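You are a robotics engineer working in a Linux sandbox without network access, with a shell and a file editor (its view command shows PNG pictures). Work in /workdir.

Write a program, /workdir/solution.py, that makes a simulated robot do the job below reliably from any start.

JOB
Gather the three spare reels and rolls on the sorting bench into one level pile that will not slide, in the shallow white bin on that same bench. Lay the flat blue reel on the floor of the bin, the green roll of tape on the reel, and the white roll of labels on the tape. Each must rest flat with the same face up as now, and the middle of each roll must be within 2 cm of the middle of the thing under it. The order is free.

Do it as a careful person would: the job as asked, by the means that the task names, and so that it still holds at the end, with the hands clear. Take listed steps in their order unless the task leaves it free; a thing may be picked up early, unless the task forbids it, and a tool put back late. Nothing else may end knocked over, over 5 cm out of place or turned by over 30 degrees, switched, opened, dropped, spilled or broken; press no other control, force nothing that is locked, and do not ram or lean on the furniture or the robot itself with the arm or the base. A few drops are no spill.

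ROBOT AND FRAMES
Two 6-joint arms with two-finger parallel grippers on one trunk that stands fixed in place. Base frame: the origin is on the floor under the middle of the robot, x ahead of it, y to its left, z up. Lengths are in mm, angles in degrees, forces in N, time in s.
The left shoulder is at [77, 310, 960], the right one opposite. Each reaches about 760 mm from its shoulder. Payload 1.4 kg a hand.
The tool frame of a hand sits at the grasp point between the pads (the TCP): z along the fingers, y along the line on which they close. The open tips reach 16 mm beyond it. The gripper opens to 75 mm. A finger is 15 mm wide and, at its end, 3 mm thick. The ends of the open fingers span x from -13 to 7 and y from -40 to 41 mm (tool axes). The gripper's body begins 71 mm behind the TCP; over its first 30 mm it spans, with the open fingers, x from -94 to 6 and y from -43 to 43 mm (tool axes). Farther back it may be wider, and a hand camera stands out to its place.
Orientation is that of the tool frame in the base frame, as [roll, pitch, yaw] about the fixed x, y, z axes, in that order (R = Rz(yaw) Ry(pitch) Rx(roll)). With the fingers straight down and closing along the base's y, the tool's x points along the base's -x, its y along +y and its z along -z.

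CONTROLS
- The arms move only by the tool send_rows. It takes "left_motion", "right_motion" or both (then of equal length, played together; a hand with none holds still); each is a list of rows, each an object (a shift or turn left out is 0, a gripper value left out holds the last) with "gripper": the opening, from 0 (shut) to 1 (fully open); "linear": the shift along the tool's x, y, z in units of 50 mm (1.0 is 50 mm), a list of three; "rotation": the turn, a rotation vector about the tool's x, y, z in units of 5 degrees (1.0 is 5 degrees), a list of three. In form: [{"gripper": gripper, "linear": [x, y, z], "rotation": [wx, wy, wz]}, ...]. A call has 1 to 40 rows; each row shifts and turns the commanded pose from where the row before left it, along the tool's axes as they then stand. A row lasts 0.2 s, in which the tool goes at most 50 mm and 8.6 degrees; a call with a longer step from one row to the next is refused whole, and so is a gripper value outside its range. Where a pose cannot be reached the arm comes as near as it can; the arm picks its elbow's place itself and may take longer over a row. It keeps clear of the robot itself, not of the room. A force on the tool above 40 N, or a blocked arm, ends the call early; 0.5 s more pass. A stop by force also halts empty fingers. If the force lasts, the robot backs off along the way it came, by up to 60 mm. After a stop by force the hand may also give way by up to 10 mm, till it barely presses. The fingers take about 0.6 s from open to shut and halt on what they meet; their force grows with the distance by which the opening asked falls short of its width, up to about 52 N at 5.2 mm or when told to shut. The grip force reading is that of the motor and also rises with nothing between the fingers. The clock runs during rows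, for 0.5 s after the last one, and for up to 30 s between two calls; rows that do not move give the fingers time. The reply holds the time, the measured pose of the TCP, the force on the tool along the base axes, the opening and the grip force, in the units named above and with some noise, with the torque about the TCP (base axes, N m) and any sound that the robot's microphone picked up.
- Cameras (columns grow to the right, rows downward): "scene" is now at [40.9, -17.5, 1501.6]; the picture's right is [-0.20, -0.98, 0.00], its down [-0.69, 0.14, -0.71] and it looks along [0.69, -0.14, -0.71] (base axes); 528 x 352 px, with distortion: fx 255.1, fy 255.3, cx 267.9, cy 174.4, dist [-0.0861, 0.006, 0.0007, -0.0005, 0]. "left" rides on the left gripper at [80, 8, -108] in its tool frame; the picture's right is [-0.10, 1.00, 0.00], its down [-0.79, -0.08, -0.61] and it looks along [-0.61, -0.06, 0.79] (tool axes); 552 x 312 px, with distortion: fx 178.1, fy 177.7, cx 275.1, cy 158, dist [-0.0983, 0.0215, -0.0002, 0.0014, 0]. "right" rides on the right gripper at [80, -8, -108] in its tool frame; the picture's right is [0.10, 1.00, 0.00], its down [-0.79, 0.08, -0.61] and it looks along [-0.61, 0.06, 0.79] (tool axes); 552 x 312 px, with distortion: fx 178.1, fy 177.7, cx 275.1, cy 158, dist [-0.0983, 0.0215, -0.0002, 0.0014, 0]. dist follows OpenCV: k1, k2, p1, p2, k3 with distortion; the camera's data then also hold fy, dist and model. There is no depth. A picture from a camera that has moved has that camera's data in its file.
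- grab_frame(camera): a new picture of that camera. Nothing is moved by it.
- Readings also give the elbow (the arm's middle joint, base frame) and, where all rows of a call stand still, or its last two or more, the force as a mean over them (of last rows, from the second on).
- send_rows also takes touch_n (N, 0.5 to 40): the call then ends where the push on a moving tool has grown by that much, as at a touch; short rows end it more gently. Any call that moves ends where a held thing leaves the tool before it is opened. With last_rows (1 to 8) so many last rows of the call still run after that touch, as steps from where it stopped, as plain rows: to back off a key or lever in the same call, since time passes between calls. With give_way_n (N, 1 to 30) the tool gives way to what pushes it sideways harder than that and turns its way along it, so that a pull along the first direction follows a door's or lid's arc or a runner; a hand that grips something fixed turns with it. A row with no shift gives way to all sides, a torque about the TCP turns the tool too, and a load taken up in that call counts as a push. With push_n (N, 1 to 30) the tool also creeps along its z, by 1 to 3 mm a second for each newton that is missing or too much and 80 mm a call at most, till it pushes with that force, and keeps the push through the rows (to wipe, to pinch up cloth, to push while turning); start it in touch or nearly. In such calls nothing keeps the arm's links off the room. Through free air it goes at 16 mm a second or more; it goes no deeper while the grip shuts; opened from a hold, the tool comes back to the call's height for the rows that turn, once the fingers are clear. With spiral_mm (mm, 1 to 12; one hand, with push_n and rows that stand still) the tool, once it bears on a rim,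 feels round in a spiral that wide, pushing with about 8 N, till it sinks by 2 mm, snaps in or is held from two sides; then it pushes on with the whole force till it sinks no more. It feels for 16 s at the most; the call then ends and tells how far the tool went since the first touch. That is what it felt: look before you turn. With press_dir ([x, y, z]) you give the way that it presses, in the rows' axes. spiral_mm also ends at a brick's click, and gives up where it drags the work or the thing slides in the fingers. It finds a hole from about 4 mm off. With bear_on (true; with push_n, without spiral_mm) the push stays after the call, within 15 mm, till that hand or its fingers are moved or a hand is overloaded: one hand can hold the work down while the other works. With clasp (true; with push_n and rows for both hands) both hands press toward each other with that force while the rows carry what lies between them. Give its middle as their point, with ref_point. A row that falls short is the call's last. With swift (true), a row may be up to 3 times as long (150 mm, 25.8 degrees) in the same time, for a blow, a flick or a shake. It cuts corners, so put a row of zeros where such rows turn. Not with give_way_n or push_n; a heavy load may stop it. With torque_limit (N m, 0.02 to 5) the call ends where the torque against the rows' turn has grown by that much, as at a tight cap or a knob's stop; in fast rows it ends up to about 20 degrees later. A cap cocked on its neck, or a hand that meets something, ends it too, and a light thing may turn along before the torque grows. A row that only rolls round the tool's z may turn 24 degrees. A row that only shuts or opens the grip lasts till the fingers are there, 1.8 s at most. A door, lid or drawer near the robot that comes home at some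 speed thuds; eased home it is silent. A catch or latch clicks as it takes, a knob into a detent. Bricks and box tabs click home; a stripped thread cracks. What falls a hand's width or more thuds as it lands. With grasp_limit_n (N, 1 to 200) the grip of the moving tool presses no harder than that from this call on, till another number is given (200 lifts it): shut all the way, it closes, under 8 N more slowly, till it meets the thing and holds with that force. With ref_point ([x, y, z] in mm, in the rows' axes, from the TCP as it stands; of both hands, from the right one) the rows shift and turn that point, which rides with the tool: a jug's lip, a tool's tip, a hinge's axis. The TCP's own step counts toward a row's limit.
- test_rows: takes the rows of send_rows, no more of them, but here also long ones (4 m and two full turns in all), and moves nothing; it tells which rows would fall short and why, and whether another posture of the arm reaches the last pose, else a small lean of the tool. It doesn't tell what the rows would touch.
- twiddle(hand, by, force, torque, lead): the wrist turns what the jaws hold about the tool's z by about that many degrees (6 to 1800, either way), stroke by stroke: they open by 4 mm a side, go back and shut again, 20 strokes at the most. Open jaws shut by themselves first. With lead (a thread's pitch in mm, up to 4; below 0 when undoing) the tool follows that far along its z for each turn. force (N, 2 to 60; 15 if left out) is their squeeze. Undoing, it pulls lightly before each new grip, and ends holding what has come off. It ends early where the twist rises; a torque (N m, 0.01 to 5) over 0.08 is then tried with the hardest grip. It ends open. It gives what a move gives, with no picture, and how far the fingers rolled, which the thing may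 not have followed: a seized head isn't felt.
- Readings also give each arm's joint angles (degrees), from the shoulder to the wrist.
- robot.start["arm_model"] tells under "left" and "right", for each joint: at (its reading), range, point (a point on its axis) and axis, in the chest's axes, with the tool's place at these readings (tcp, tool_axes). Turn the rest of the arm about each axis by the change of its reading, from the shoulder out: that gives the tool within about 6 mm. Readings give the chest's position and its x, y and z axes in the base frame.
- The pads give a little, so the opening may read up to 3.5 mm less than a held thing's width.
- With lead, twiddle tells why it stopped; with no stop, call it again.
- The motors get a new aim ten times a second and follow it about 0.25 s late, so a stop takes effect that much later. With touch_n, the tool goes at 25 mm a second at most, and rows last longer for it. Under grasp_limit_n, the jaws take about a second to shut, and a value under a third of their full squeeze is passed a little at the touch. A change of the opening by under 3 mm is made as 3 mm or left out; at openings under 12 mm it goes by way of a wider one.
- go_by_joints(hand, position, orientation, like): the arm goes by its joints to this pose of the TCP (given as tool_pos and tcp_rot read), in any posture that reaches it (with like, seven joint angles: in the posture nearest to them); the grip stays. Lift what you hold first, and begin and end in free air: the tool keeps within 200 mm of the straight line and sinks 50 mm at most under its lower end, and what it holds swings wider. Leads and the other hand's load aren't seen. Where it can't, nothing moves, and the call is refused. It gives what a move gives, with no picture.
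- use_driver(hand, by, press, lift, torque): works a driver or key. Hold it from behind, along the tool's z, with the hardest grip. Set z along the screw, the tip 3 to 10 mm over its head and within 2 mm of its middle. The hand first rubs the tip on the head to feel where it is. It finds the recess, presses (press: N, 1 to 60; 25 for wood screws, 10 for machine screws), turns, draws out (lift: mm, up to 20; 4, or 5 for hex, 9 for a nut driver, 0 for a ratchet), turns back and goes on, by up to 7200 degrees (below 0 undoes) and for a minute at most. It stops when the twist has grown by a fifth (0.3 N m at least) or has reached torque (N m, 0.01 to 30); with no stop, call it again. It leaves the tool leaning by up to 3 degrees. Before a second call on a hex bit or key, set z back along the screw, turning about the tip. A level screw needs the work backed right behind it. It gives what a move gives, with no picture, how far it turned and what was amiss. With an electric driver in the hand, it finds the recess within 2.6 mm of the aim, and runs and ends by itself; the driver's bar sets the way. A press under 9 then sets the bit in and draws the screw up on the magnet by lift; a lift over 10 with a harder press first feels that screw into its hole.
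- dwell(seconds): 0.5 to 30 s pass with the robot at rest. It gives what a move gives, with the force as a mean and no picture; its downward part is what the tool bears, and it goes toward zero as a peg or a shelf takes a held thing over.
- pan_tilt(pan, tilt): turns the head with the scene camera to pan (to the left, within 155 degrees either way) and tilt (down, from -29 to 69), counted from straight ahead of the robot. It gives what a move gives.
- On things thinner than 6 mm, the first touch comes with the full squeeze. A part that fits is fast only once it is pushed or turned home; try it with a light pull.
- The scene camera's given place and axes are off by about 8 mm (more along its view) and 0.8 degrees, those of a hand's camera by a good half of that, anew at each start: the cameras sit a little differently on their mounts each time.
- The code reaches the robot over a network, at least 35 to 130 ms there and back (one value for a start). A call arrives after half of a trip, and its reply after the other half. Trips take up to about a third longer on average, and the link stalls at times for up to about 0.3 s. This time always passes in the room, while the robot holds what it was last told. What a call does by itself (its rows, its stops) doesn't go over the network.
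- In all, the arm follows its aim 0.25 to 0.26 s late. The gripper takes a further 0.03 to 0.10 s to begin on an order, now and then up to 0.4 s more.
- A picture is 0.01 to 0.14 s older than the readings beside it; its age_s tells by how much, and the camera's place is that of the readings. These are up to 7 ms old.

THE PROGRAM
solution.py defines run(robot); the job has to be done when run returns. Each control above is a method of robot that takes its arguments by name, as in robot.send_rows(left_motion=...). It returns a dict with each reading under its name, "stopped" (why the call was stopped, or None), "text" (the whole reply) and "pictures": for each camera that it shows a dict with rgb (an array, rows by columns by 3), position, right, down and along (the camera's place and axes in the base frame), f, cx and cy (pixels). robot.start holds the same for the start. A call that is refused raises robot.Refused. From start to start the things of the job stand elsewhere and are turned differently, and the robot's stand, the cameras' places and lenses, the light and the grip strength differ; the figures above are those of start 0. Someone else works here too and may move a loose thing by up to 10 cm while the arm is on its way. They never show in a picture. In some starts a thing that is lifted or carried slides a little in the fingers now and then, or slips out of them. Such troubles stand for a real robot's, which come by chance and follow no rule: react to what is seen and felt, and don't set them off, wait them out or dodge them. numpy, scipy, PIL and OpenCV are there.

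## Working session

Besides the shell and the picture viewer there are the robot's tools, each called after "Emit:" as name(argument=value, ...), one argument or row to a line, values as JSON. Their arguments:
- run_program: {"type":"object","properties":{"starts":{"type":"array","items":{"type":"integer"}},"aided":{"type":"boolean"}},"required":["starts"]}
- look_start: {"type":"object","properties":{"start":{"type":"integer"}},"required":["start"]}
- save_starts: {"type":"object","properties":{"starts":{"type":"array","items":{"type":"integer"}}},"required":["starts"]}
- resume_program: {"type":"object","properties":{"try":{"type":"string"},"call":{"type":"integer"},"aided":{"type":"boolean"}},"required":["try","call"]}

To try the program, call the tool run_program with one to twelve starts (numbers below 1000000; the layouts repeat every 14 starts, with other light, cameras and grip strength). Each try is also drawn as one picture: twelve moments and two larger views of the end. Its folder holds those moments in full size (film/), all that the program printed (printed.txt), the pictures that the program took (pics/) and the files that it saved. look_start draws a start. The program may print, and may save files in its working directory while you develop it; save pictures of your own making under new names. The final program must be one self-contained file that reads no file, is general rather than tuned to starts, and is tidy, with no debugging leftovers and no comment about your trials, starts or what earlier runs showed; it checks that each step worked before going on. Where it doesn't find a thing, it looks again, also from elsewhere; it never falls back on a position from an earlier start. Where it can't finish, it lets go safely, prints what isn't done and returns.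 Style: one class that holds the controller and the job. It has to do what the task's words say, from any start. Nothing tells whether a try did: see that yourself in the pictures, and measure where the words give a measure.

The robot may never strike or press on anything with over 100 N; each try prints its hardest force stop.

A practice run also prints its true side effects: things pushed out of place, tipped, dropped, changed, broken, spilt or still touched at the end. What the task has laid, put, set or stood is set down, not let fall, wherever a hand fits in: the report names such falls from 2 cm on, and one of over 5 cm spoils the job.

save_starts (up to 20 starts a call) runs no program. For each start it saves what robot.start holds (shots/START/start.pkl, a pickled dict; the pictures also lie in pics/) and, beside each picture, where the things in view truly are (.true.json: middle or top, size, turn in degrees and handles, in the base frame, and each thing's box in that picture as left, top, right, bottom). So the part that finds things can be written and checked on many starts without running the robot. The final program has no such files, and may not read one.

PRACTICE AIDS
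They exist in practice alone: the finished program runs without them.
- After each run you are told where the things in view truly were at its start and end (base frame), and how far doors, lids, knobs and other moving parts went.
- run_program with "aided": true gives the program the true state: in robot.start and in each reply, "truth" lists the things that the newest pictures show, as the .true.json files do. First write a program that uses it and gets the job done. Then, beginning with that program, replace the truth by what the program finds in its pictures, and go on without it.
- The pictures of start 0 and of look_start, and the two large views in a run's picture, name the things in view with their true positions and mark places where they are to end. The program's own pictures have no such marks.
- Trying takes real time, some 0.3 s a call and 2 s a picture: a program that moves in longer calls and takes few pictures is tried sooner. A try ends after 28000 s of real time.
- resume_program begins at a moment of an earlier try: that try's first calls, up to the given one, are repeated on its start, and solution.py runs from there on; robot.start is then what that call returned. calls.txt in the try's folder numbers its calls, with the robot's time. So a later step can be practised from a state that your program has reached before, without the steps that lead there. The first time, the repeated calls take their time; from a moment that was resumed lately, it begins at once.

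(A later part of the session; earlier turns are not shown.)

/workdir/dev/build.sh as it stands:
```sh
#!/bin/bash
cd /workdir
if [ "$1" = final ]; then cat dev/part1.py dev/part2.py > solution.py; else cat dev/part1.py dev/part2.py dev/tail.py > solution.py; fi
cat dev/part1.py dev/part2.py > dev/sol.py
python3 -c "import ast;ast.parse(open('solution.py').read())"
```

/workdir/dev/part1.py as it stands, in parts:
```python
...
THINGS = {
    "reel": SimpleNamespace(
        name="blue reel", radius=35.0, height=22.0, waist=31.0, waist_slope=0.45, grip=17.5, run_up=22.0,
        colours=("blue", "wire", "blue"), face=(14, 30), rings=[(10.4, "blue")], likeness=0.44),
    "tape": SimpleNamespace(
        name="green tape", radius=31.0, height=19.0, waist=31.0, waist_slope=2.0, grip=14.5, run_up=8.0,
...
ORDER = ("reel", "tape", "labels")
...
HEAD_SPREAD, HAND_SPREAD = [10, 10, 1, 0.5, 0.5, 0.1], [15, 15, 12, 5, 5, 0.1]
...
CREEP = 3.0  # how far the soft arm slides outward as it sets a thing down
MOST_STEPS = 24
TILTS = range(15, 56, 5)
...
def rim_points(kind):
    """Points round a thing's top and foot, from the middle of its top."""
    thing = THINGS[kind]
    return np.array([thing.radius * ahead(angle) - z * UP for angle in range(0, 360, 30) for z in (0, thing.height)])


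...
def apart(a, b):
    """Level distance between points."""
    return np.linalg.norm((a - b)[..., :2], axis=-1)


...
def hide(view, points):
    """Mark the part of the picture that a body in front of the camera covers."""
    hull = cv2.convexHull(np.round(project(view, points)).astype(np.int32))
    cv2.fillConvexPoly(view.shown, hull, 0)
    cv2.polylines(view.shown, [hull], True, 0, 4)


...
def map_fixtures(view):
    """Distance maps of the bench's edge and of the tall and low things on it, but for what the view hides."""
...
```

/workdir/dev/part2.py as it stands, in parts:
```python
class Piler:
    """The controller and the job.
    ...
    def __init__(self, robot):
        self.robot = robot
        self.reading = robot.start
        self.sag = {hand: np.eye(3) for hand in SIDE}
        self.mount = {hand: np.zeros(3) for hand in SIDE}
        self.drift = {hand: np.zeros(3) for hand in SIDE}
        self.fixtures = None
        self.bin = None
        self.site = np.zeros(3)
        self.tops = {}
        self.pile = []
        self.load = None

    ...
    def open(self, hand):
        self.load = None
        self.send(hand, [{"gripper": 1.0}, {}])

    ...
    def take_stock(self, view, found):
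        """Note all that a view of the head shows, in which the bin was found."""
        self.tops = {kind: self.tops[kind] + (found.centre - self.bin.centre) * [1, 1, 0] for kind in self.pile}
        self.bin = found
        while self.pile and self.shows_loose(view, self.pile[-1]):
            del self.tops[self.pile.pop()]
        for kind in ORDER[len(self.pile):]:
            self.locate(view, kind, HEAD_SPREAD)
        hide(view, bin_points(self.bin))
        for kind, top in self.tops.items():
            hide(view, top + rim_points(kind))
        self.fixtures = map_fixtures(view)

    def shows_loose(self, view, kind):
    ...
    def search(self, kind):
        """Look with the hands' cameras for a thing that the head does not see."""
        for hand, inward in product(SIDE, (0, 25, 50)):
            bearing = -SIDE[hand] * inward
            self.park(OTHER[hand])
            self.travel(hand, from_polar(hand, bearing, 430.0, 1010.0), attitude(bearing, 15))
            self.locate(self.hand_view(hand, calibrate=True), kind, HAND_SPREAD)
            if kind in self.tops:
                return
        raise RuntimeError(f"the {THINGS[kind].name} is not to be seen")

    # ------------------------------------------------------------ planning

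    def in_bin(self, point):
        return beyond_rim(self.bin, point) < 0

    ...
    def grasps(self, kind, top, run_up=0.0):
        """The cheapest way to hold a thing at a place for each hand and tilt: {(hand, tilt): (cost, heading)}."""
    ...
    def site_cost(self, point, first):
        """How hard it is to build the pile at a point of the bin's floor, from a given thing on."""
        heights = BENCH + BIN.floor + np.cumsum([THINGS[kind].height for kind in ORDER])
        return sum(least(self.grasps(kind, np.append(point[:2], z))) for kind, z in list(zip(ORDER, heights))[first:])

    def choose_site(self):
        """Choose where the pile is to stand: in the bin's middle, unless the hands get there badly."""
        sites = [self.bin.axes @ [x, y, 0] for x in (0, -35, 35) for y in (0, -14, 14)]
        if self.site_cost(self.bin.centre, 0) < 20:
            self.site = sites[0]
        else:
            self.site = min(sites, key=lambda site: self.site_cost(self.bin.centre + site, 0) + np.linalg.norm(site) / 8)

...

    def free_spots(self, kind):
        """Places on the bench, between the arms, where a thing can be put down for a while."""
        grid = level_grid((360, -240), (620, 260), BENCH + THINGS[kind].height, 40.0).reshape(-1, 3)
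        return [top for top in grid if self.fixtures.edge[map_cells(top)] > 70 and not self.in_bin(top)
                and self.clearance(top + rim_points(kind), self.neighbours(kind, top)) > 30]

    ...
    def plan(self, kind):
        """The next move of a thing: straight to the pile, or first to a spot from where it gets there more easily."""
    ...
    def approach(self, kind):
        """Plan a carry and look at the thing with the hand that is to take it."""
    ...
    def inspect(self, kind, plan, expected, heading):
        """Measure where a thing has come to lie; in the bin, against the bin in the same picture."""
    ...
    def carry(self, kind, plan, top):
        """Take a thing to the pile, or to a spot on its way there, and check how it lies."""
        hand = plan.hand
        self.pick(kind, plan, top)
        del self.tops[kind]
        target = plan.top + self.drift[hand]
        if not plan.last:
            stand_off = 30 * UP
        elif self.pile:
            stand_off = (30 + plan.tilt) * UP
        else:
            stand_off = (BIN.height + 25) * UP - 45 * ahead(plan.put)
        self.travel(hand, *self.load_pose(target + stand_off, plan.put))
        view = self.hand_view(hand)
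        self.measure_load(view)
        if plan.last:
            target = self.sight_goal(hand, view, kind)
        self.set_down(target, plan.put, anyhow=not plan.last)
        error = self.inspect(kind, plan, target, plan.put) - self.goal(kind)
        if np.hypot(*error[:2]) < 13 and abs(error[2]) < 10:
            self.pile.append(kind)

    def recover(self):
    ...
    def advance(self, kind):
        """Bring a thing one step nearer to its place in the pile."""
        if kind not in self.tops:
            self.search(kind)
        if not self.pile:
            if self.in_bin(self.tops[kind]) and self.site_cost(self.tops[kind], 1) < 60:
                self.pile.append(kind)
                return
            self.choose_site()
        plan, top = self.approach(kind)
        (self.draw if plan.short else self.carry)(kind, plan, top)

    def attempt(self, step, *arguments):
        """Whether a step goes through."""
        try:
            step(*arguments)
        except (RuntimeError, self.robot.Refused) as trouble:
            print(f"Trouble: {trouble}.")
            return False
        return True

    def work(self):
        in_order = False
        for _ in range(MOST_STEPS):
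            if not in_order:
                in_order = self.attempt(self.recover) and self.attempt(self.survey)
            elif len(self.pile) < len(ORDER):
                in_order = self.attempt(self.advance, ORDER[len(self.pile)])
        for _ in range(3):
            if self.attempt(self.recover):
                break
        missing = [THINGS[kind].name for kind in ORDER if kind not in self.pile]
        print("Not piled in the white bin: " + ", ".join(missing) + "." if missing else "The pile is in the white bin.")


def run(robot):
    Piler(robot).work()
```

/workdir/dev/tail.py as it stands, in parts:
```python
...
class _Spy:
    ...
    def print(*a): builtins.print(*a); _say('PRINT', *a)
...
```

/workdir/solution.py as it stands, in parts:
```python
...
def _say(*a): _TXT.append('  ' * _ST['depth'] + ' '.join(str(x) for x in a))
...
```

View /workdir/runs/013_start23/film.png

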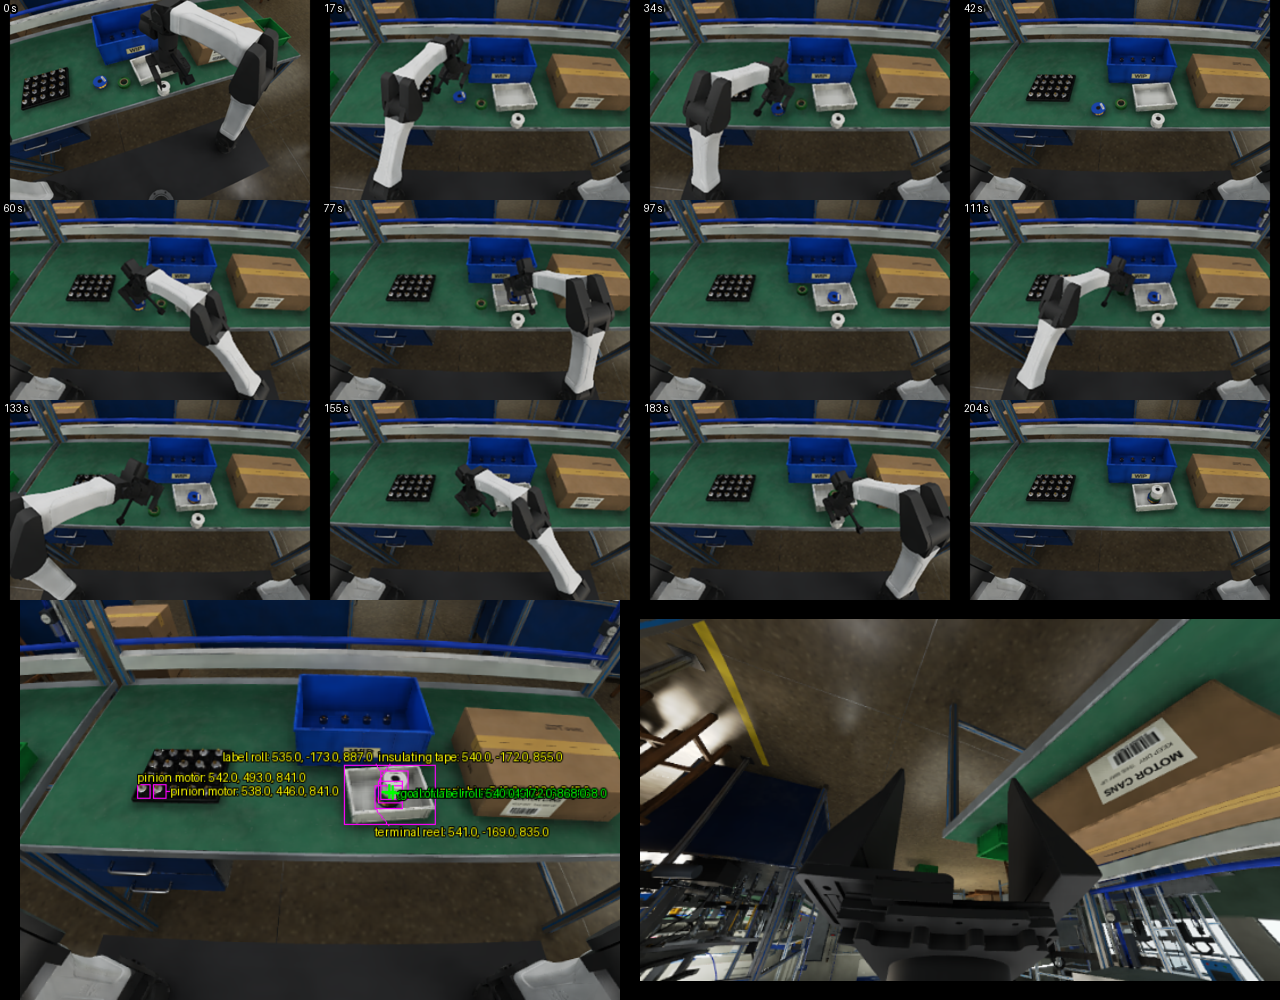

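```bash
cd /workdir; awk '/^carry reel/{n++} n==2' runs/013_start23/trace.txt | sed -n 1,110p | cut -c1-230
```

```text
carry reel {cost=4.0 hand=right tilt=30 take=46.9 short=0 put=17.1 top=[ 556.8 -164.   845. ] last=True} [463.3 131.5 852.1]
  pick reel {cost=4.0 hand=right tilt=30 take=46.9 short=0 put=17.1 top=[ 556.8 -164.   845. ] last=True} [463.3 131.5 852.1]
    travel right [444.2 111.1 897. ] R(h47 t30.0 r0.0)
      rise right 941.8
      #30 t51.4 r 4 rows -> [444.2 106.5 888.1] F [2.7 2.2 0.5] gap 75.0 0.0 
    #31 PIC 10 right reel[466. 119. 831.] t0 tape[500.   6. 829.] t0 labels[ 396. -167.  842.] t0 bin[ 540. -163.  845.] t0
    sight right view reel [463.3 131.5 852.1] 25.0
      near reel q0.90 [460.8 134.7 854.4] n [-0.7  0. ] doubt [0.5 0.7 0.6 0.5]
      => [460.4 134.7 854.2]
    settle right [441.3 114.2 879. ] R(h47 t30.0 r0.0) (6, 2.5, 8)
      #32 t52.6 r 2 rows -> [441.6 115.2 875.4] F [4.7 5.1 0. ] gap 75.0 0.1 
    track right reel [460.4 134.7 854.2]
      #33 PIC 11 right reel[466. 119. 831.] t0 tape[500.   6. 829.] t0 labels[ 396. -167.  842.] t0 bin[ 540. -163.  845.] t0
      fit reel q0.85 [460.4 135.1 855.7] moved [-0.1  0.4  1.5] n [0.4 0. ] doubt [0.5 0.6 0.4 0.5]
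      => [460.5 135.1 855.9]
    settle right [441.4 114.6 855.7] R(h47 t30.0 r0.0) (5, 1.0, 3)
      #34 t53.9 r 3 rows -> [441.  115.8 860.9] F [1.2 1.5 0.3] gap 75.0 0.1 
      #35 t54.9 r 2 rows -> [441.5 116.  860.6] F [-0.1  0.6  1.1] gap 75.0 0.0 
      #36 t55.9 r 2 rows -> [441.3 114.9 857.9] F [-3.9 -4.9 -0.2] gap 75.0 0.0 
    track right reel [460.5 135.1 855.9]
      #37 PIC 12 right reel[466. 119. 831.] t0 tape[500.   6. 829.] t0 labels[ 396. -167.  842.] t0 bin[ 540. -163.  845.] t0
      fit reel q0.86 [459.6 134.8 855. ] moved [-0.9 -0.3 -0.9] n [-0.4 -0.5] doubt [0.5 0.6 0.3 0.4]
      => [459.6 134.7 854.7]
    settle right [455.5 130.3 854.5] R(h47 t30.0 r0.0) (3.5, 1.5, 3)
      #38 t57.3 r 3 rows -> [456.3 130.2 855. ] F [-3.9 -4.   0. ] gap 75.0 0.1 
    track right reel [459.6 134.7 854.7]
      #39 PIC 13 right reel[466. 119. 831.] t0 tape[500.   6. 829.] t0 labels[ 396. -167.  842.] t0 bin[ 540. -163.  845.] t0
      fit reel q0.82 [459.2 135.2 855.5] moved [-0.4  0.4  0.8] n [0.1 0. ] doubt [0.5 0.5 0.4 0.3]
      => [459.2 135.2 855.5]
    #40 t58.8 r 2 rows -> [457.  130.8 855.1] F [-2.4 -2.8  1. ] gap 68.5 27.3 
  travel right [ 485.  -169.3  929.7] R(h17 t30.3 r-0.3)
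    rise right 919.1
      #41 t60.4 r 5 rows -> [452.8 125.8 903.2] F [-3.4 -3.6 -2.3] gap 68.5 26.6 
      #42 t61.4 r 2 rows -> [454.3 127.1 914.1] F [ 5.3  5.2 -0.5] gap 68.5 26.1 
    #43 t65.2 r 16 rows -> [ 483.2 -165.3  931.9] F [ 3.9  0.1 -0.7] gap 68.2 24.5 
  #44 PIC 14 right reel[ 487. -168.  913.] t2 tape[500.   6. 829.] t0 labels[ 396. -167.  842.] t0 bin[ 540. -163.  845.] t0
  measure_load view
    fit reel q0.75 [ 490.3 -162.9  932. ] moved [ 2.6  1.  -0.3] n [ 0.5 -1.1] doubt [0.6 0.3 0.4 0.8]
    fit reel q0.83 [ 490.6 -162.8  931.7] moved [2.9 1.1 4.4] n [ 0.1 -1.7] doubt [0.6 0.3 0.4 0.7]
    fit reel q0.10 [ 486.5 -164.6  920.8] moved [-1.3 -0.7 -1.5] n [-1.7 -2.6] doubt [1.5 0.9 1.3 2.1]
    fit reel q0.31 [ 488.8 -163.2  913.2] moved [ 1.1  0.7 -4.2] n [ 0.  -0.8] doubt [0.8 0.5 0.7 0.9]
  sight_goal right view reel
    align_to_bin right view
      fit bin q0.98 [ 539.5 -162.1  877.5] moved [ 7.  -7.4 -2.6] n [1.  0.9] doubt [0.3 0.7 0.3 0.6]
      fit bin q0.98 [ 539.5 -162.2  877.5] moved [ 3.   0.5 -2.6] n [1.  0.9] doubt [0.3 0.7 0.3 0.6]
      => True
    => [ 539.5 -162.1  852.5]
  set_down [ 539.5 -162.1  852.5] 17.1
    #45 t66.6 r 3 rows -> [ 525.7 -165.8  937.4] F [-5.5 -1.1 -1.8] gap 68.2 24.2 
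    lower right [ 529.2 -165.4  852.8] R(h17 t30.3 r-1.2)
      settle right [ 529.2 -165.4  868.8] R(h17 t30.3 r-1.2) (3.5, 3.5, 7)
        #46 t68.4 r 6 rows -> [ 533.  -164.7  874.6] F [-0.1 -0.2  1.4] gap 67.7 22.1 
        #47 t69.4 r 2 rows -> [ 529.8 -167.3  868.4] F [-0.6  0.6  1.5] gap 67.7 21.9 
      #48 t70.6 r 2 rows -> [ 529.6 -165.8  863.9] F [-4.5 -2.4  1.5] gap 67.4 26.2 
      #49 t71.8 r 2 rows -> [ 532.  -165.7  864.2] F [ 0.2 -0.4  2.7] gap 67.4 26.3 
      #50 t72.8 r 2 rows -> [ 533.5 -165.9  864. ] F [0.4 1.1 5. ] gap 67.4 26.6 
      #51 t73.9 r 2 rows -> [ 535.5 -164.9  863.4] F [ 0.1 -0.7  6.4] gap 67.4 26.7 
      #52 t74.9 r 2 rows -> [ 535.  -164.6  864.3] F [-5.1 -1.3  0.9] gap 67.4 26.1 
      => 10.6
    #53 t77.0 r 2 rows -> [ 535.8 -164.8  865. ] F [ 0.5 -0.5  0. ] gap 75.0 0.1 
    rise right 900.0
      #54 t78.2 r 3 rows -> [ 528.  -167.2  879.1] F [ 0.6 -0.4 -3.1] gap 75.0 0.0 
      #55 t79.4 r 3 rows -> [ 538.  -164.7  905.2] F [ 5.1  1.9 -0.3] gap 75.0 0.0 
  inspect reel {cost=4.0 hand=right tilt=30 take=46.9 short=0 put=17.1 top=[ 556.8 -164.   845. ] last=True} [ 539.5 -162.1  852.5] 17.1
    look_from_above right reel [ 539.5 -162.1  852.5] 17.1 30
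      travel right [ 505.1 -172.7  947.4] R(h17 t30.0 r0.0)
        rise right 905.2
        #56 t80.8 r 4 rows -> [ 504.9 -172.3  948.5] F [ 1.3  0.3 -0.6] gap 75.0 0.0 
      #57 PIC 15 right reel[ 541. -169.  835.] t0 tape[500.   6. 829.] t0 labels[ 396. -167.  842.] t0 bin[ 540. -163.  845.] t0
      fit 75.0 q1.00 [ 3.6 -1.8  3.1] moved [-0.4  0.2  3.1] n [-0. -0.] doubt [0.2 0.1 0.6 0. ]
      sight right view reel [ 539.5 -162.1  852.5] 45.0
        near reel q0.88 [ 542.2 -167.9  851.2] n [1.3 1.1] doubt [0.8 0.3 0.8 0.8]
        => [ 544.3 -166.   852.2]
      => (view, [ 544.3 -166.   852.2])
    align_to_bin right view
      fit bin q0.99 [ 540.1 -160.5  878.8] moved [0.6 1.6 1.2] n [-0.1  0.2] doubt [0.3 0.4 0.3 0.3]
      fit bin q0.99 [ 540.1 -160.5  878.8] moved [-3.4 -2.4  1.2] n [-0.1  0.2] doubt [0.3 0.4 0.3 0.3]
      => True
    => [ 561.  -169.5  843.4]
approach tape
  plan tape
    => {cost=3.8 hand=right tilt=20 take=5.0 short=0 put=15.5 top=[ 561.  -169.5  864. ] last=True}
  park left
  look_from_above right tape [502.8  10.5 847.8] 5.0 20
    travel right [478.8   8.4 935.7] R(h5 t20.0 r0.0)
      rise right 948.5
      #58 t84.1 r 12 rows -> [473.2   3.2 945.7] F [-4.6 -4.5 -1.3] gap 75.0 0.1 
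    #59 PIC 16 right reel[ 541. -169.  835.] t0 tape[500.   6. 829.] t0 labels[ 396. -167.  842.] t0 bin[ 540. -163.  845.] t0
    fit 75.0 q0.98 [ 4.2 -1.8  3.2] moved [ 0.2  0.2 -0.8] n [-0. -0.] doubt [0.2 0.1 0.6 0. ]
    sight right view tape [502.8  10.5 847.8] 45.0
      near tape q0.94 [496.9  20.5 848.6] n [-0.6 -2. ] doubt [0.6 0.2 0.9 1.1]
      => [495.9  17.2 847.8]
    => (view, [495.9  17.2 847.8])
  plan tape
    => {cost=4.0 hand=right tilt=20 take=66.0 short=0 put=16.4 top=[ 561.  -169.5  864. ] last=True}
  => ({cost=4.0 hand=right tilt=20 take=66.0 short=0 put=16.4 top=[ 561.  -169.5  864. ] last=True}, [495.9  17.2 847.8])
carry tape {cost=4.0 hand=right tilt=20 take=66.0 short=0 put=16.4 top=[ 561.  -169.5  864. ] last=True} [495.9  17.2 847.8]
  pick tape {cost=4.0 hand=right tilt=20 take=66.0 short=0 put=16.4 top=[ 561.  -169.5  864. ] last=True} [495.9  17.2 847.8]
    travel right [491.    6.1 895.7] R(h66 t20.0 r0.0)
      rise right 945.7
      #60 t87.5 r 13 rows -> [490.    8.4 897.2] F [-8.2 -3.6 -1.2] gap 75.0 0.1 
    #61 PIC 17 right reel[ 541. -169.  835.] t0 tape[594.   1. 829.] t0 labels[ 396. -167.  842.] t0 bin[ 540. -163.  845.] t0
    sight right view tape [495.9  17.2 847.8] 25.0
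      near tape q0.04 [497.1   1.1 834.5] n [-0.1  0. ] doubt [ 4.4  4.5 11.1  5. ]
      !! RuntimeError('the green tape is not where it was')
    !! RuntimeError('the green tape is not where it was')
  !! RuntimeError('the green tape is not where it was')
PRINT Trouble: the green tape is not where it was.
recover
  park left
```

```bash
cd /workdir; cp dev/part1.py dev/part1_v4.py; cp dev/part2.py dev/part2_v4.py
cat > dev/hack1.py <<'EOF'

# ---- belief hacks
_H = {'blind': {'tape', 'labels'}, 'shifted': False}
_loc = Piler.locate
def _locate(self, view, kind, spread):
    if spread is HEAD_SPREAD and kind in _H['blind']: return
    _loc(self, view, kind, spread)
    if spread is not HEAD_SPREAD and kind in self.tops: _say('FOUND', kind, self.tops[kind])
Piler.locate = _locate
_pick = Piler.pick
def _pick2(self, kind, plan, top):
    _pick(self, kind, plan, top)
    if kind == 'labels' and getattr(plan, 'last', False) and not _H['shifted']:
        _H['shifted'] = True
        d = np.array([-20., 65., 0.])
        self.bin.centre = self.bin.centre + d; plan.top = plan.top + d
        for k in self.pile: self.tops[k] = self.tops[k] + d
        _say('HACK shift')
Piler.pick = _pick2
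EOF
dev/build.sh; cat dev/hack1.py >> solution.py
```

```text
(no output)
```

Emit:
run_program(
  starts=[0,2,5,6],
  aided=true,
)

```text
start 0: the program ran to its end; ended at 275 s after 194 calls; force stops 0; side effects: none; picture: runs/014_start0/film.png
truly, at the start (base frame, mm): terminal reel middle [592.0, 223.0, 831.0], turned -177.0 degrees; parts bin middle [630.0, -104.0, 845.0], turned 89.0 degrees; insulating tape middle [411.0, -25.0, 829.0], turned 152.0 degrees; label roll middle [601.0, -285.0, 842.0], turned -18.0 degrees; pinion motor middle [538.0, 446.0, 841.0], turned 158.0 degrees; pinion motor middle [542.0, 493.0, 841.0], turned 64.0 degrees; pinion motor middle [542.0, 402.0, 841.0], turned 57.0 degrees; pinion motor middle [543.0, 354.0, 841.0], turned 27.0 degrees; pinion motor middle [538.0, 309.0, 841.0], turned 166.0 degrees; pinion motor middle [588.0, 446.0, 841.0], turned 46.0 degrees; pinion motor middle [589.0, 490.0, 841.0], turned -58.0 degrees; pinion motor middle [586.0, 401.0, 841.0], turned 131.0 degrees; pinion motor middle [587.0, 355.0, 841.0], turned 96.0 degrees; pinion motor middle [589.0, 308.0, 841.0], turned 27.0 degrees; parts tray middle [610.0, 400.0, 828.0], turned -90.0 degrees; pinion motor middle [633.0, 448.0, 841.0], turned 117.0 degrees
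truly, at the end (base frame, mm): terminal reel middle [618.0, -104.0, 835.0], turned 128.0 degrees; parts bin middle [630.0, -104.0, 845.0], turned 89.0 degrees; insulating tape middle [619.0, -110.0, 855.0], turned 87.0 degrees; label roll middle [601.0, -285.0, 842.0], turned -18.0 degrees
Trouble: the white label roll cannot be brought to its place.
Trouble: the white label roll cannot be brought to its place.
Trouble: the white label roll cannot be brought to its place.
Trouble: the white label roll cannot be brought to its place.
Trouble: the white label roll cannot be brought to its place.
Trouble: the white label roll cannot be brought to its place.
Trouble: the white label roll cannot be brought to its place.
Trouble: the white label roll cannot be brought to its place.
Trouble: the white label roll cannot be brought to its place.
Trouble: the white label roll cannot be brought to its place.
Not piled in the white bin: white label roll.
time 275.3 pics 65 calls 194

start 2: the program ran to its end; ended at 501 s after 335 calls; force stops 0; side effects: none; picture: runs/014_start2/film.png
truly, at the start (base frame, mm): terminal reel middle [591.0, 182.0, 831.0], turned 53.0 degrees; parts bin middle [542.0, -112.0, 845.0], turned 174.0 degrees; insulating tape middle [366.0, 207.0, 829.0], turned -92.0 degrees; label roll middle [632.0, -273.0, 842.0], turned -91.0 degrees; pinion motor middle [488.0, 309.0, 841.0], turned 166.0 degrees; pinion motor middle [493.0, 354.0, 841.0], turned 27.0 degrees; pinion motor middle [539.0, 308.0, 841.0], turned 27.0 degrees; pinion motor middle [492.0, 402.0, 841.0], turned 57.0 degrees; pinion motor middle [537.0, 355.0, 841.0], turned 96.0 degrees; pinion motor middle [582.0, 307.0, 841.0], turned -103.0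 degrees; pinion motor middle [536.0, 401.0, 841.0], turned 131.0 degrees; pinion motor middle [488.0, 446.0, 841.0], turned 158.0 degrees; pinion motor middle [583.0, 353.0, 841.0], turned -122.0 degrees; parts tray middle [560.0, 400.0, 828.0], turned -90.0 degrees; pinion motor middle [538.0, 446.0, 841.0], turned 46.0 degrees; pinion motor middle [584.0, 401.0, 841.0], turned 80.0 degrees
truly, at the end (base frame, mm): terminal reel middle [542.0, -116.0, 835.0], turned 43.0 degrees; parts bin middle [542.0, -112.0, 845.0], turned 173.0 degrees; insulating tape middle [542.0, -119.0, 855.0], turned -148.0 degrees; label roll middle [541.0, -116.0, 887.0], turned -31.0 degrees; pinion motor middle [492.0, 493.0, 841.0], turned 64.0 degrees; pinion motor middle [488.0, 446.0, 841.0], turned 158.0 degrees; pinion motor middle [492.0, 402.0, 841.0], turned 57.0 degrees; pinion motor middle [539.0, 490.0, 841.0], turned -58.0 degrees; pinion motor middle [493.0, 354.0, 841.0], turned 27.0 degrees; pinion motor middle [538.0, 446.0, 841.0], turned 46.0 degrees
Trouble: the white label roll cannot be brought to its place.
Trouble: the white label roll cannot be brought to its place.
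Trouble: the white label roll cannot be brought to its place.
Trouble: the green tape is not where it was.
Trouble: the white label roll cannot be brought to its place.
Trouble: the white label roll slipped out of the fingers.
The pile is in the white bin.
time 500.9 pics 93 calls 335

start 5: the program ran to its end; ended at 254 s after 180 calls; force stops 0; side effects: none; picture: runs/014_start5/film.png
truly, at the start (base frame, mm): terminal reel middle [572.0, 94.0, 831.0], turned 153.0 degrees; parts bin middle [439.0, -76.0, 845.0], turned -158.0 degrees; insulating tape middle [409.0, 255.0, 829.0], turned 109.0 degrees; label roll middle [357.0, -270.0, 842.0], turned -152.0 degrees; pinion motor middle [488.0, 359.0, 841.0], turned 166.0 degrees; pinion motor middle [539.0, 358.0, 841.0], turned 27.0 degrees; pinion motor middle [493.0, 404.0, 841.0], turned 27.0 degrees; pinion motor middle [537.0, 405.0, 841.0], turned 96.0 degrees; pinion motor middle [582.0, 357.0, 841.0], turned -103.0 degrees; pinion motor middle [492.0, 452.0, 841.0], turned 57.0 degrees; pinion motor middle [583.0, 403.0, 841.0], turned -122.0 degrees; pinion motor middle [536.0, 451.0, 841.0], turned 131.0 degrees; pinion motor middle [628.0, 356.0, 841.0], turned -103.0 degrees; pinion motor middle [488.0, 496.0, 841.0], turned 158.0 degrees; parts tray middle [560.0, 450.0, 828.0], turned -90.0 degrees
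truly, at the end (base frame, mm): terminal reel middle [436.0, -72.0, 835.0], turned 131.0 degrees; parts bin middle [439.0, -76.0, 845.0], turned -158.0 degrees; insulating tape middle [437.0, -75.0, 855.0], turned 29.0 degrees; label roll middle [357.0, -270.0, 842.0], turned -152.0 degrees; pinion motor middle [492.0, 543.0, 841.0], turned 64.0 degrees; pinion motor middle [488.0, 496.0, 841.0], turned 158.0 degrees; pinion motor middle [492.0, 452.0, 841.0], turned 57.0 degrees; pinion motor middle [493.0, 404.0, 841.0], turned 27.0 degrees; pinion motor middle [539.0, 540.0, 841.0], turned -58.0 degrees; pinion motor middle [538.0, 496.0, 841.0], turned 46.0 degrees; pinion motor middle [488.0, 359.0, 841.0], turned 166.0 degrees
Trouble: the white label roll cannot be brought to its place.
Trouble: the white label roll cannot be brought to its place.
Trouble: the white label roll cannot be brought to its place.
Trouble: the white label roll cannot be brought to its place.
Trouble: the white label roll cannot be brought to its place.
Trouble: the white label roll cannot be brought to its place.
Trouble: the white label roll cannot be brought to its place.
Trouble: the white label roll cannot be brought to its place.
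Trouble: the white label roll cannot be brought to its place.
Trouble: the white label roll cannot be brought to its place.
Trouble: the white label roll cannot be brought to its place.
Not piled in the white bin: white label roll.
time 253.5 pics 70 calls 180

start 6: the program ran to its end; ended at 272 s after 189 calls; force stops 0; side effects: none; picture: runs/014_start6/film.png
truly, at the start (base frame, mm): terminal reel middle [554.0, 192.0, 831.0], turned -55.0 degrees; parts bin middle [512.0, -42.0, 845.0], turned 86.0 degrees; insulating tape middle [439.0, 234.0, 829.0], turned 50.0 degrees; label roll middle [501.0, -193.0, 842.0], turned -85.0 degrees; pinion motor middle [538.0, 459.0, 841.0], turned 166.0 degrees; pinion motor middle [543.0, 504.0, 841.0], turned 27.0 degrees; pinion motor middle [589.0, 458.0, 841.0], turned 27.0 degrees; pinion motor middle [587.0, 505.0, 841.0], turned 96.0 degrees; pinion motor middle [632.0, 457.0, 841.0], turned -103.0 degrees; pinion motor middle [542.0, 552.0, 841.0], turned 57.0 degrees
truly, at the end (base frame, mm): terminal reel middle [510.0, -43.0, 835.0], turned -78.0 degrees; parts bin middle [512.0, -42.0, 845.0], turned 86.0 degrees; insulating tape middle [512.0, -45.0, 855.0], turned 21.0 degrees; label roll middle [501.0, -193.0, 842.0], turned -85.0 degrees; pinion motor middle [538.0, 596.0, 841.0], turned 158.0 degrees; pinion motor middle [542.0, 552.0, 841.0], turned 57.0 degrees; pinion motor middle [543.0, 504.0, 841.0], turned 27.0 degrees; pinion motor middle [542.0, 643.0, 841.0], turned 64.0 degrees
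Trouble: the green tape is not where it was.
Trouble: the white label roll cannot be brought to its place.
Trouble: the white label roll cannot be brought to its place.
Trouble: the white label roll cannot be brought to its place.
Trouble: the white label roll cannot be brought to its place.
Trouble: the white label roll cannot be brought to its place.
Trouble: the white label roll cannot be brought to its place.
Trouble: the white label roll cannot be brought to its place.
Trouble: the white label roll cannot be brought to its place.
Trouble: the white label roll cannot be brought to its place.
Trouble: the white label roll cannot be brought to its place.
Not piled in the white bin: white label roll.
time 272.0 pics 71 calls 189
```

```bash
cd /workdir; for s in 0 2 5 6; do echo == $s; grep -n "FOUND\|HACK\|^PRINT" runs/014_start$s/trace.txt | cut -c1-120 | head -14; done; python3 dev/brief.py '014*' | cut -c1-420
```

```text
== 0
216:  FOUND tape [417.5 -29.9 839. ]
326:  FOUND labels [ 611.6 -283.3  865. ]
331:PRINT Trouble: the white label roll cannot be brought to its place.
355:  FOUND labels [ 609.1 -279.7  865. ]
360:PRINT Trouble: the white label roll cannot be brought to its place.
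384:  FOUND labels [ 611.4 -283.4  865. ]
389:PRINT Trouble: the white label roll cannot be brought to its place.
413:  FOUND labels [ 609.7 -278.1  865. ]
418:PRINT Trouble: the white label roll cannot be brought to its place.
442:  FOUND labels [ 610.4 -280.7  865. ]
447:PRINT Trouble: the white label roll cannot be brought to its place.
471:  FOUND labels [ 610.8 -280.7  865. ]
476:PRINT Trouble: the white label roll cannot be brought to its place.
500:  FOUND labels [ 610.6 -280.4  865. ]
== 2
248:  FOUND tape [374.1 208.8 839. ]
456:  FOUND labels [ 623.7 -261.   865. ]
476:PRINT Trouble: the white label roll cannot be brought to its place.
503:  FOUND labels [ 619.5 -252.9  865. ]
508:PRINT Trouble: the white label roll cannot be brought to its place.
533:  FOUND labels [ 621.9 -261.4  865. ]
553:PRINT Trouble: the white label roll cannot be brought to its place.
594:  FOUND labels [ 629.6 -276.7  865. ]
657:  HACK shift
675:PRINT Trouble: the green tape is not where it was.
719:  FOUND labels [ 625.1 -260.8  865. ]
739:PRINT Trouble: the white label roll cannot be brought to its place.
780:  FOUND labels [ 632.3 -280.7  865. ]
870:PRINT Trouble: the white label roll slipped out of the fingers.
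== 5
121:  FOUND tape [407.4 256.3 839. ]
234:  FOUND labels [ 356.6 -264.6  865. ]
239:PRINT Trouble: the white label roll cannot be brought to its place.
270:  FOUND labels [ 355.  -265.4  865. ]
275:PRINT Trouble: the white label roll cannot be brought to its place.
306:  FOUND labels [ 355.2 -265.1  865. ]
311:PRINT Trouble: the white label roll cannot be brought to its place.
343:  FOUND labels [ 355.9 -265.1  865. ]
348:PRINT Trouble: the white label roll cannot be brought to its place.
379:  FOUND labels [ 356.1 -264.8  865. ]
384:PRINT Trouble: the white label roll cannot be brought to its place.
414:  FOUND labels [ 355.1 -264.3  865. ]
419:PRINT Trouble: the white label roll cannot be brought to its place.
450:  FOUND labels [ 355.4 -265.8  865. ]
== 6
124:  FOUND tape [438.7 236.9 839. ]
153:PRINT Trouble: the green tape is not where it was.
179:  FOUND tape [419.  139.3 839. ]
294:  FOUND labels [ 492.5 -185.4  865. ]
299:PRINT Trouble: the white label roll cannot be brought to its place.
330:  FOUND labels [ 494.5 -190.1  865. ]
335:PRINT Trouble: the white label roll cannot be brought to its place.
365:  FOUND labels [ 493.6 -187.2  865. ]
370:PRINT Trouble: the white label roll cannot be brought to its place.
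400:  FOUND labels [ 492.5 -185.1  865. ]
405:PRINT Trouble: the white label roll cannot be brought to its place.
436:  FOUND labels [ 492.  -185.8  865. ]
441:PRINT Trouble: the white label roll cannot be brought to its place.
472:  FOUND labels [ 494.1 -189.9  865. ]
0 Rl25 c19 n22 | Rr40 c12 n22 [-12 +5 h-1] a2/2 | Tr40 c20 n19 [-1 -6 h+1] a2/2 | !white label roll cannot be brought | !white label roll cannot be brought | !white label roll cannot be brought | !white label roll cannot be brought | !white label roll cannot be brought | !white label roll cannot be brought | !white label roll cannot be brought | !white label roll cannot be brought | !white label roll cannot be brough
2 Rl20 c10 n23 | Rr20 c3 n22 [-1 -4 h-0] a2/2 | Tl15 c21 n20 | Tr20 c2 n24 [-1 -3 h+2] a2/2 | !white label roll cannot be brought | !white label roll cannot be brought | !white label roll cannot be brought | Lr40 c26 n13 | !green tape is not where it was. | !white label roll cannot be brought | Lr35 c26 n24 | !white label roll slipped out of fi | Lr30 c26 n22 [+0 +3 h-1] a2/2
5 Rl25 c3 n20 [-5 +1 h-0] a2/2 | Tl25 c20 n19 [+3 -1 h+4] a2/2 | !white label roll cannot be brought | !white label roll cannot be brought | !white label roll cannot be brought | !white label roll cannot be brought | !white label roll cannot be brought | !white label roll cannot be brought | !white label roll cannot be brought | !white label roll cannot be brought | !white label roll cannot be brought | !white label 
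6 Rl30 c5 n21 [-1 -2 h+0] a2/2 | Tl30 c7 n1 | !green tape is not where it was. | Tl35 c9 n23 [+3 -0 h+4] a2/2 | !white label roll cannot be brought | !white label roll cannot be brought | !white label roll cannot be brought | !white label roll cannot be brought | !white label roll cannot be brought | !white label roll cannot be brought | !white label roll cannot be brought | !white label roll cannot be brought | !whi
```

```bash
cd /workdir; cat > dev/slips.py <<'EOF'
import re,glob
for f in sorted(glob.glob('/workdir/runs/*/trace.txt')):
    L=open(f).read().split('\n')
    for i,l in enumerate(L):
        if l.startswith('PRINT') and 'slipped' in l:
            j=i
            while j>0 and not L[j].startswith(('carry','draw')): j-=1
            rows=[x.strip() for x in L[j:i] if re.match(r'\s*#\d+ t',x)]
            k=max([n for n,x in enumerate(rows) if float(re.search(r'gap (\S+)',x).group(1))>74]+[0])
            kind=L[j].split()[1]
            P0=[x for x in L[j:i] if ' PIC ' in x]; P1=[x for x in L[i:] if ' PIC ' in x]
            g=lambda P:(re.search(kind+r'\[.*?\] t\d+',P) or [''])[0]
            print(f.split('/')[-2],kind,g(P0[-1]) if P0 else '','->',g(P1[0]) if P1 else '')
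            for x in rows[k+1:]: print('     ',re.sub(r' F \[.*?\]','',x)[:90])
EOF
python3 dev/slips.py | tail -70
```

```text
009_start12 reel reel[637. 158. 831.] t0 -> reel[561.  61. 831.] t0
      #22 t29.5 l 2 rows -> [635.7 162.4 842.2] gap 68.8 25.2
      #23 t31.1 l 5 rows -> [609.5 168.6 895.3] gap 68.8 25.3
      #24 t32.0 l 2 rows -> [611.2 167.4 915.2] gap 68.8 25.3
      #25 t35.1 l 15 rows -> [537.9  29.9 919.4] gap 24.6 0.0 stopped in row 7 (left hand): the 
009_start13 reel reel[474. 170. 831.] t0 -> reel[483. 151. 831.] t0
      #140 t214.9 r 2 rows -> [472.4 168.7 841.3] gap 69.1 24.7
      #141 t216.6 r 5 rows -> [462.9 154.5 892.7] gap 69.1 25.2
      #142 t219.5 r 3 rows -> [467.1 159.7 918.5] gap 23.3 0.1 stopped in row 3 (right hand): th
009_start13 reel reel[434. 184. 831.] t0 -> reel[442. 191. 831.] t0
      #212 t345.2 r 2 rows -> [430.9 180.5 842.3] gap 68.9 24.5
      #213 t347.3 r 5 rows -> [430.4 179.3 888.6] gap 49.3 0.0 stopped in row 5 (right hand): th
010_start15 reel reel[396. 106. 831.] t0 -> reel[401. 104. 831.] t0
      #212 t282.2 r 2 rows -> [397.  101.1 839.8] gap 68.4 20.6
      #213 t285.2 r 5 rows -> [390.6  92.3 898. ] gap 36.5 0.0 stopped in row 5 (right hand): th
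012_start29 labels labels[ 637. -314.  842.] t0 -> labels[ 619. -249.  842.] t0
      #186 t222.2 r 2 rows -> [ 634.5 -314.8  860.8] gap 58.2 21.5
      #187 t223.7 r 4 rows -> [ 617.  -314.8  889. ] gap 58.2 21.4
      #188 t224.9 r 3 rows -> [ 622.5 -314.8  911.2] gap 58.2 21.5
      #189 t227.6 r 15 rows -> [ 603.7 -219.1  934.3] gap 20.9 0.1 stopped in row 5 (right hand)
013_start23 reel reel[542. 120. 831.] t0 -> reel[466. 119. 831.] t0
      #20 t28.3 l 2 rows -> [542.8 117.8 844. ] gap 68.8 20.6
      #21 t29.5 l 3 rows -> [541.7 118.2 871.4] gap 68.8 21.4
      #22 t32.3 l 6 rows -> [457.6 115.1 870.3] gap 30.7 0.1 stopped in row 6 (left hand): the h
013_start24 tape tape[361. 254. 829.] t0 -> tape[359. 255. 829.] t0
      #50 t55.1 l 2 rows -> [362.8 248.7 847. ] gap 59.5 21.1
      #51 t56.8 l 5 rows -> [362.  249.2 922.4] gap 36.2 0.0 stopped in row 5 (left hand): the h
014_start2 labels labels[ 634. -278.  842.] t0 -> labels[ 624. -276.  842.] t0
      #289 t432.9 r 2 rows -> [ 631.9 -276.8  861.3] gap 58.1 24.8
      #290 t435.4 r 5 rows -> [ 610.  -279.   926.3] gap 18.4 0.0 stopped in row 5 (right hand):
```

```bash
cd /workdir; python3 - <<'EOF'
p='dev/part2.py'; s=open(p).read()
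def rep(a,b):
    global s
    assert s.count(a)==1,(a,s.count(a)); s=s.replace(a,b)
rep("""        self.fixtures = None
""","""        self.overview = None
        self.fixtures = None
""")
rep("""        self.fixtures = map_fixtures(view)
""","""        self.overview, self.fixtures = view, map_fixtures(view)
""")
rep("""            if kind in self.tops:
                return
        raise RuntimeError(f"the {THINGS[kind].name} is not to be seen")
""","""            if kind in self.tops:
                hide(self.overview, self.tops[kind] + rim_points(kind) * [1.9, 1.9, 1])
                self.fixtures = map_fixtures(self.overview)
                return
        raise RuntimeError(f"the {THINGS[kind].name} is not to be seen")
""")
rep("""        error = self.inspect(kind, plan, target, plan.put) - self.goal(kind)
        if np.hypot(*error[:2]) < 13 and abs(error[2]) < 10:
            self.pile.append(kind)
""","""        if self.in_place(kind, self.inspect(kind, plan, target, plan.put)):
            self.pile.append(kind)
""")
rep("""    def free_spots(self, kind):
""","""    def in_place(self, kind, top):
        \"\"\"Whether a thing lies true on the pile; the first may lie anywhere in the bin where it can be built on.\"\"\"
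        goal = self.goal(kind)
        if abs(top[2] - goal[2]) > 10:
            return False
        return apart(top, goal) < 13 or not self.pile and self.in_bin(top) and self.site_cost(top, 1) < 60

    def free_spots(self, kind):
""")
rep("""        if not self.pile:
            if self.in_bin(self.tops[kind]) and self.site_cost(self.tops[kind], 1) < 60:
                self.pile.append(kind)
                return
            self.choose_site()
        plan, top = self.approach(kind)
        (self.draw if plan.short else self.carry)(kind, plan, top)
""","""        if not self.pile:
            self.choose_site()
        top = self.tops[kind]
        if self.in_place(kind, top) and not self.grasps(kind, top, THINGS[kind].run_up):
            self.pile.append(kind)
        else:
            plan, top = self.approach(kind)
            (self.draw if plan.short else self.carry)(kind, plan, top)

    def missing(self):
        return ORDER[len(self.pile):]

    def build(self):
        for _ in range(MOST_MOVES):
            if self.missing():
                self.advance(self.missing()[0])
""")
a=s.index("    def work(self):"); b=s.index("def run(robot):")
s=s[:a]+'''    def work(self):
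        """Survey the bench and pile what is missing, till a survey finds the pile whole."""
        for _ in range(MOST_ROUNDS):
            if self.attempt(self.recover) and self.attempt(self.survey):
                if not self.missing():
                    break
                self.attempt(self.build)
        for _ in range(3):
            if self.attempt(self.recover):
                break
        names = ", ".join(THINGS[kind].name for kind in self.missing())
        print(f"Not piled in the white bin: {names}." if names else "The pile is in the white bin.")


'''+s[b:]
rep("""    def attempt(self, step, *arguments):
        \"\"\"Whether a step goes through.\"\"\"
        try:
            step(*arguments)
""","""    def attempt(self, step):
        \"\"\"Whether a step goes through.\"\"\"
        try:
            step()
""")
rep("for kind in ORDER[len(self.pile):]:\n            self.locate","for kind in self.missing():\n            self.locate")
open(p,'w').write(s)
p='dev/part1.py'; s=open(p).read()
rep("MOST_STEPS = 24","MOST_ROUNDS, MOST_MOVES = 12, 8")
open(p,'w').write(s)
EOF
dev/build.sh; cat dev/hack1.py >> solution.py
```

```text
(no output)
```

Emit:
run_program(
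  starts=[0,5,6],
  aided=true,
)

```text
start 0: the program ran to its end; ended at 323 s after 236 calls; force stops 0; side effects: none; picture: runs/015_start0/film.png
truly, at the start (base frame, mm): terminal reel middle [592.0, 223.0, 831.0], turned -177.0 degrees; parts bin middle [630.0, -104.0, 845.0], turned 89.0 degrees; insulating tape middle [411.0, -25.0, 829.0], turned 152.0 degrees; label roll middle [601.0, -285.0, 842.0], turned -18.0 degrees; pinion motor middle [538.0, 446.0, 841.0], turned 158.0 degrees; pinion motor middle [542.0, 493.0, 841.0], turned 64.0 degrees; pinion motor middle [542.0, 402.0, 841.0], turned 57.0 degrees; pinion motor middle [543.0, 354.0, 841.0], turned 27.0 degrees; pinion motor middle [538.0, 309.0, 841.0], turned 166.0 degrees; pinion motor middle [588.0, 446.0, 841.0], turned 46.0 degrees; pinion motor middle [589.0, 490.0, 841.0], turned -58.0 degrees; pinion motor middle [586.0, 401.0, 841.0], turned 131.0 degrees; pinion motor middle [587.0, 355.0, 841.0], turned 96.0 degrees; pinion motor middle [589.0, 308.0, 841.0], turned 27.0 degrees; parts tray middle [610.0, 400.0, 828.0], turned -90.0 degrees; pinion motor middle [633.0, 448.0, 841.0], turned 117.0 degrees
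truly, at the end (base frame, mm): terminal reel middle [621.0, -106.0, 835.0], turned 106.0 degrees; parts bin middle [630.0, -104.0, 845.0], turned 89.0 degrees; insulating tape middle [620.0, -108.0, 855.0], turned 132.0 degrees; label roll middle [622.0, -105.0, 887.0], turned -7.0 degrees
Trouble: the blue reel slipped out of the fingers.
Trouble: the blue reel is not where it was.
Trouble: the green tape is not where it was.
The pile is in the white bin.
time 322.9 pics 62 calls 236

start 5: the program ran to its end; ended at 166 s after 131 calls; force stops 0; side effects: none; picture: runs/015_start5/film.png
truly, at the start (base frame, mm): terminal reel middle [572.0, 94.0, 831.0], turned 153.0 degrees; parts bin middle [439.0, -76.0, 845.0], turned -158.0 degrees; insulating tape middle [409.0, 255.0, 829.0], turned 109.0 degrees; label roll middle [357.0, -270.0, 842.0], turned -152.0 degrees; pinion motor middle [488.0, 359.0, 841.0], turned 166.0 degrees; pinion motor middle [539.0, 358.0, 841.0], turned 27.0 degrees; pinion motor middle [493.0, 404.0, 841.0], turned 27.0 degrees; pinion motor middle [537.0, 405.0, 841.0], turned 96.0 degrees; pinion motor middle [582.0, 357.0, 841.0], turned -103.0 degrees; pinion motor middle [492.0, 452.0, 841.0], turned 57.0 degrees; pinion motor middle [583.0, 403.0, 841.0], turned -122.0 degrees; pinion motor middle [536.0, 451.0, 841.0], turned 131.0 degrees; pinion motor middle [628.0, 356.0, 841.0], turned -103.0 degrees; pinion motor middle [488.0, 496.0, 841.0], turned 158.0 degrees; parts tray middle [560.0, 450.0, 828.0], turned -90.0 degrees
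truly, at the end (base frame, mm): terminal reel middle [436.0, -75.0, 835.0], turned 131.0 degrees; parts bin middle [439.0, -76.0, 845.0], turned -158.0 degrees; insulating tape middle [438.0, -79.0, 855.0], turned 69.0 degrees; label roll middle [439.0, -77.0, 887.0], turned -126.0 degrees; pinion motor middle [492.0, 543.0, 841.0], turned 64.0 degrees; pinion motor middle [488.0, 496.0, 841.0], turned 158.0 degrees; pinion motor middle [492.0, 452.0, 841.0], turned 57.0 degrees; pinion motor middle [493.0, 404.0, 841.0], turned 27.0 degrees; pinion motor middle [539.0, 540.0, 841.0], turned -58.0 degrees; pinion motor middle [538.0, 496.0, 841.0], turned 46.0 degrees
Trouble: the white label roll slipped out of the fingers.
The pile is in the white bin.
time 166.3 pics 39 calls 131

start 6: the program ran to its end; ended at 302 s after 223 calls; force stops 0; side effects: none; picture: runs/015_start6/film.png
truly, at the start (base frame, mm): terminal reel middle [554.0, 192.0, 831.0], turned -55.0 degrees; parts bin middle [512.0, -42.0, 845.0], turned 86.0 degrees; insulating tape middle [439.0, 234.0, 829.0], turned 50.0 degrees; label roll middle [501.0, -193.0, 842.0], turned -85.0 degrees; pinion motor middle [538.0, 459.0, 841.0], turned 166.0 degrees; pinion motor middle [543.0, 504.0, 841.0], turned 27.0 degrees; pinion motor middle [589.0, 458.0, 841.0], turned 27.0 degrees; pinion motor middle [587.0, 505.0, 841.0], turned 96.0 degrees; pinion motor middle [632.0, 457.0, 841.0], turned -103.0 degrees; pinion motor middle [542.0, 552.0, 841.0], turned 57.0 degrees
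truly, at the end (base frame, mm): terminal reel middle [506.0, -40.0, 835.0], turned -58.0 degrees; parts bin middle [512.0, -42.0, 845.0], turned 86.0 degrees; insulating tape middle [506.0, -43.0, 855.0], turned 23.0 degrees; label roll middle [503.0, -43.0, 887.0], turned -117.0 degrees; pinion motor middle [538.0, 596.0, 841.0], turned 158.0 degrees; pinion motor middle [542.0, 552.0, 841.0], turned 57.0 degrees; pinion motor middle [543.0, 504.0, 841.0], turned 27.0 degrees
Trouble: the blue reel is not where it was.
Trouble: the right arm was stopped: stopped in row 3 (right hand): the arm was blocked (hand on something outside); the commanded pose is now the measured one.
Trouble: the white bin has moved.
The pile is in the white bin.
time 301.5 pics 58 calls 223
```

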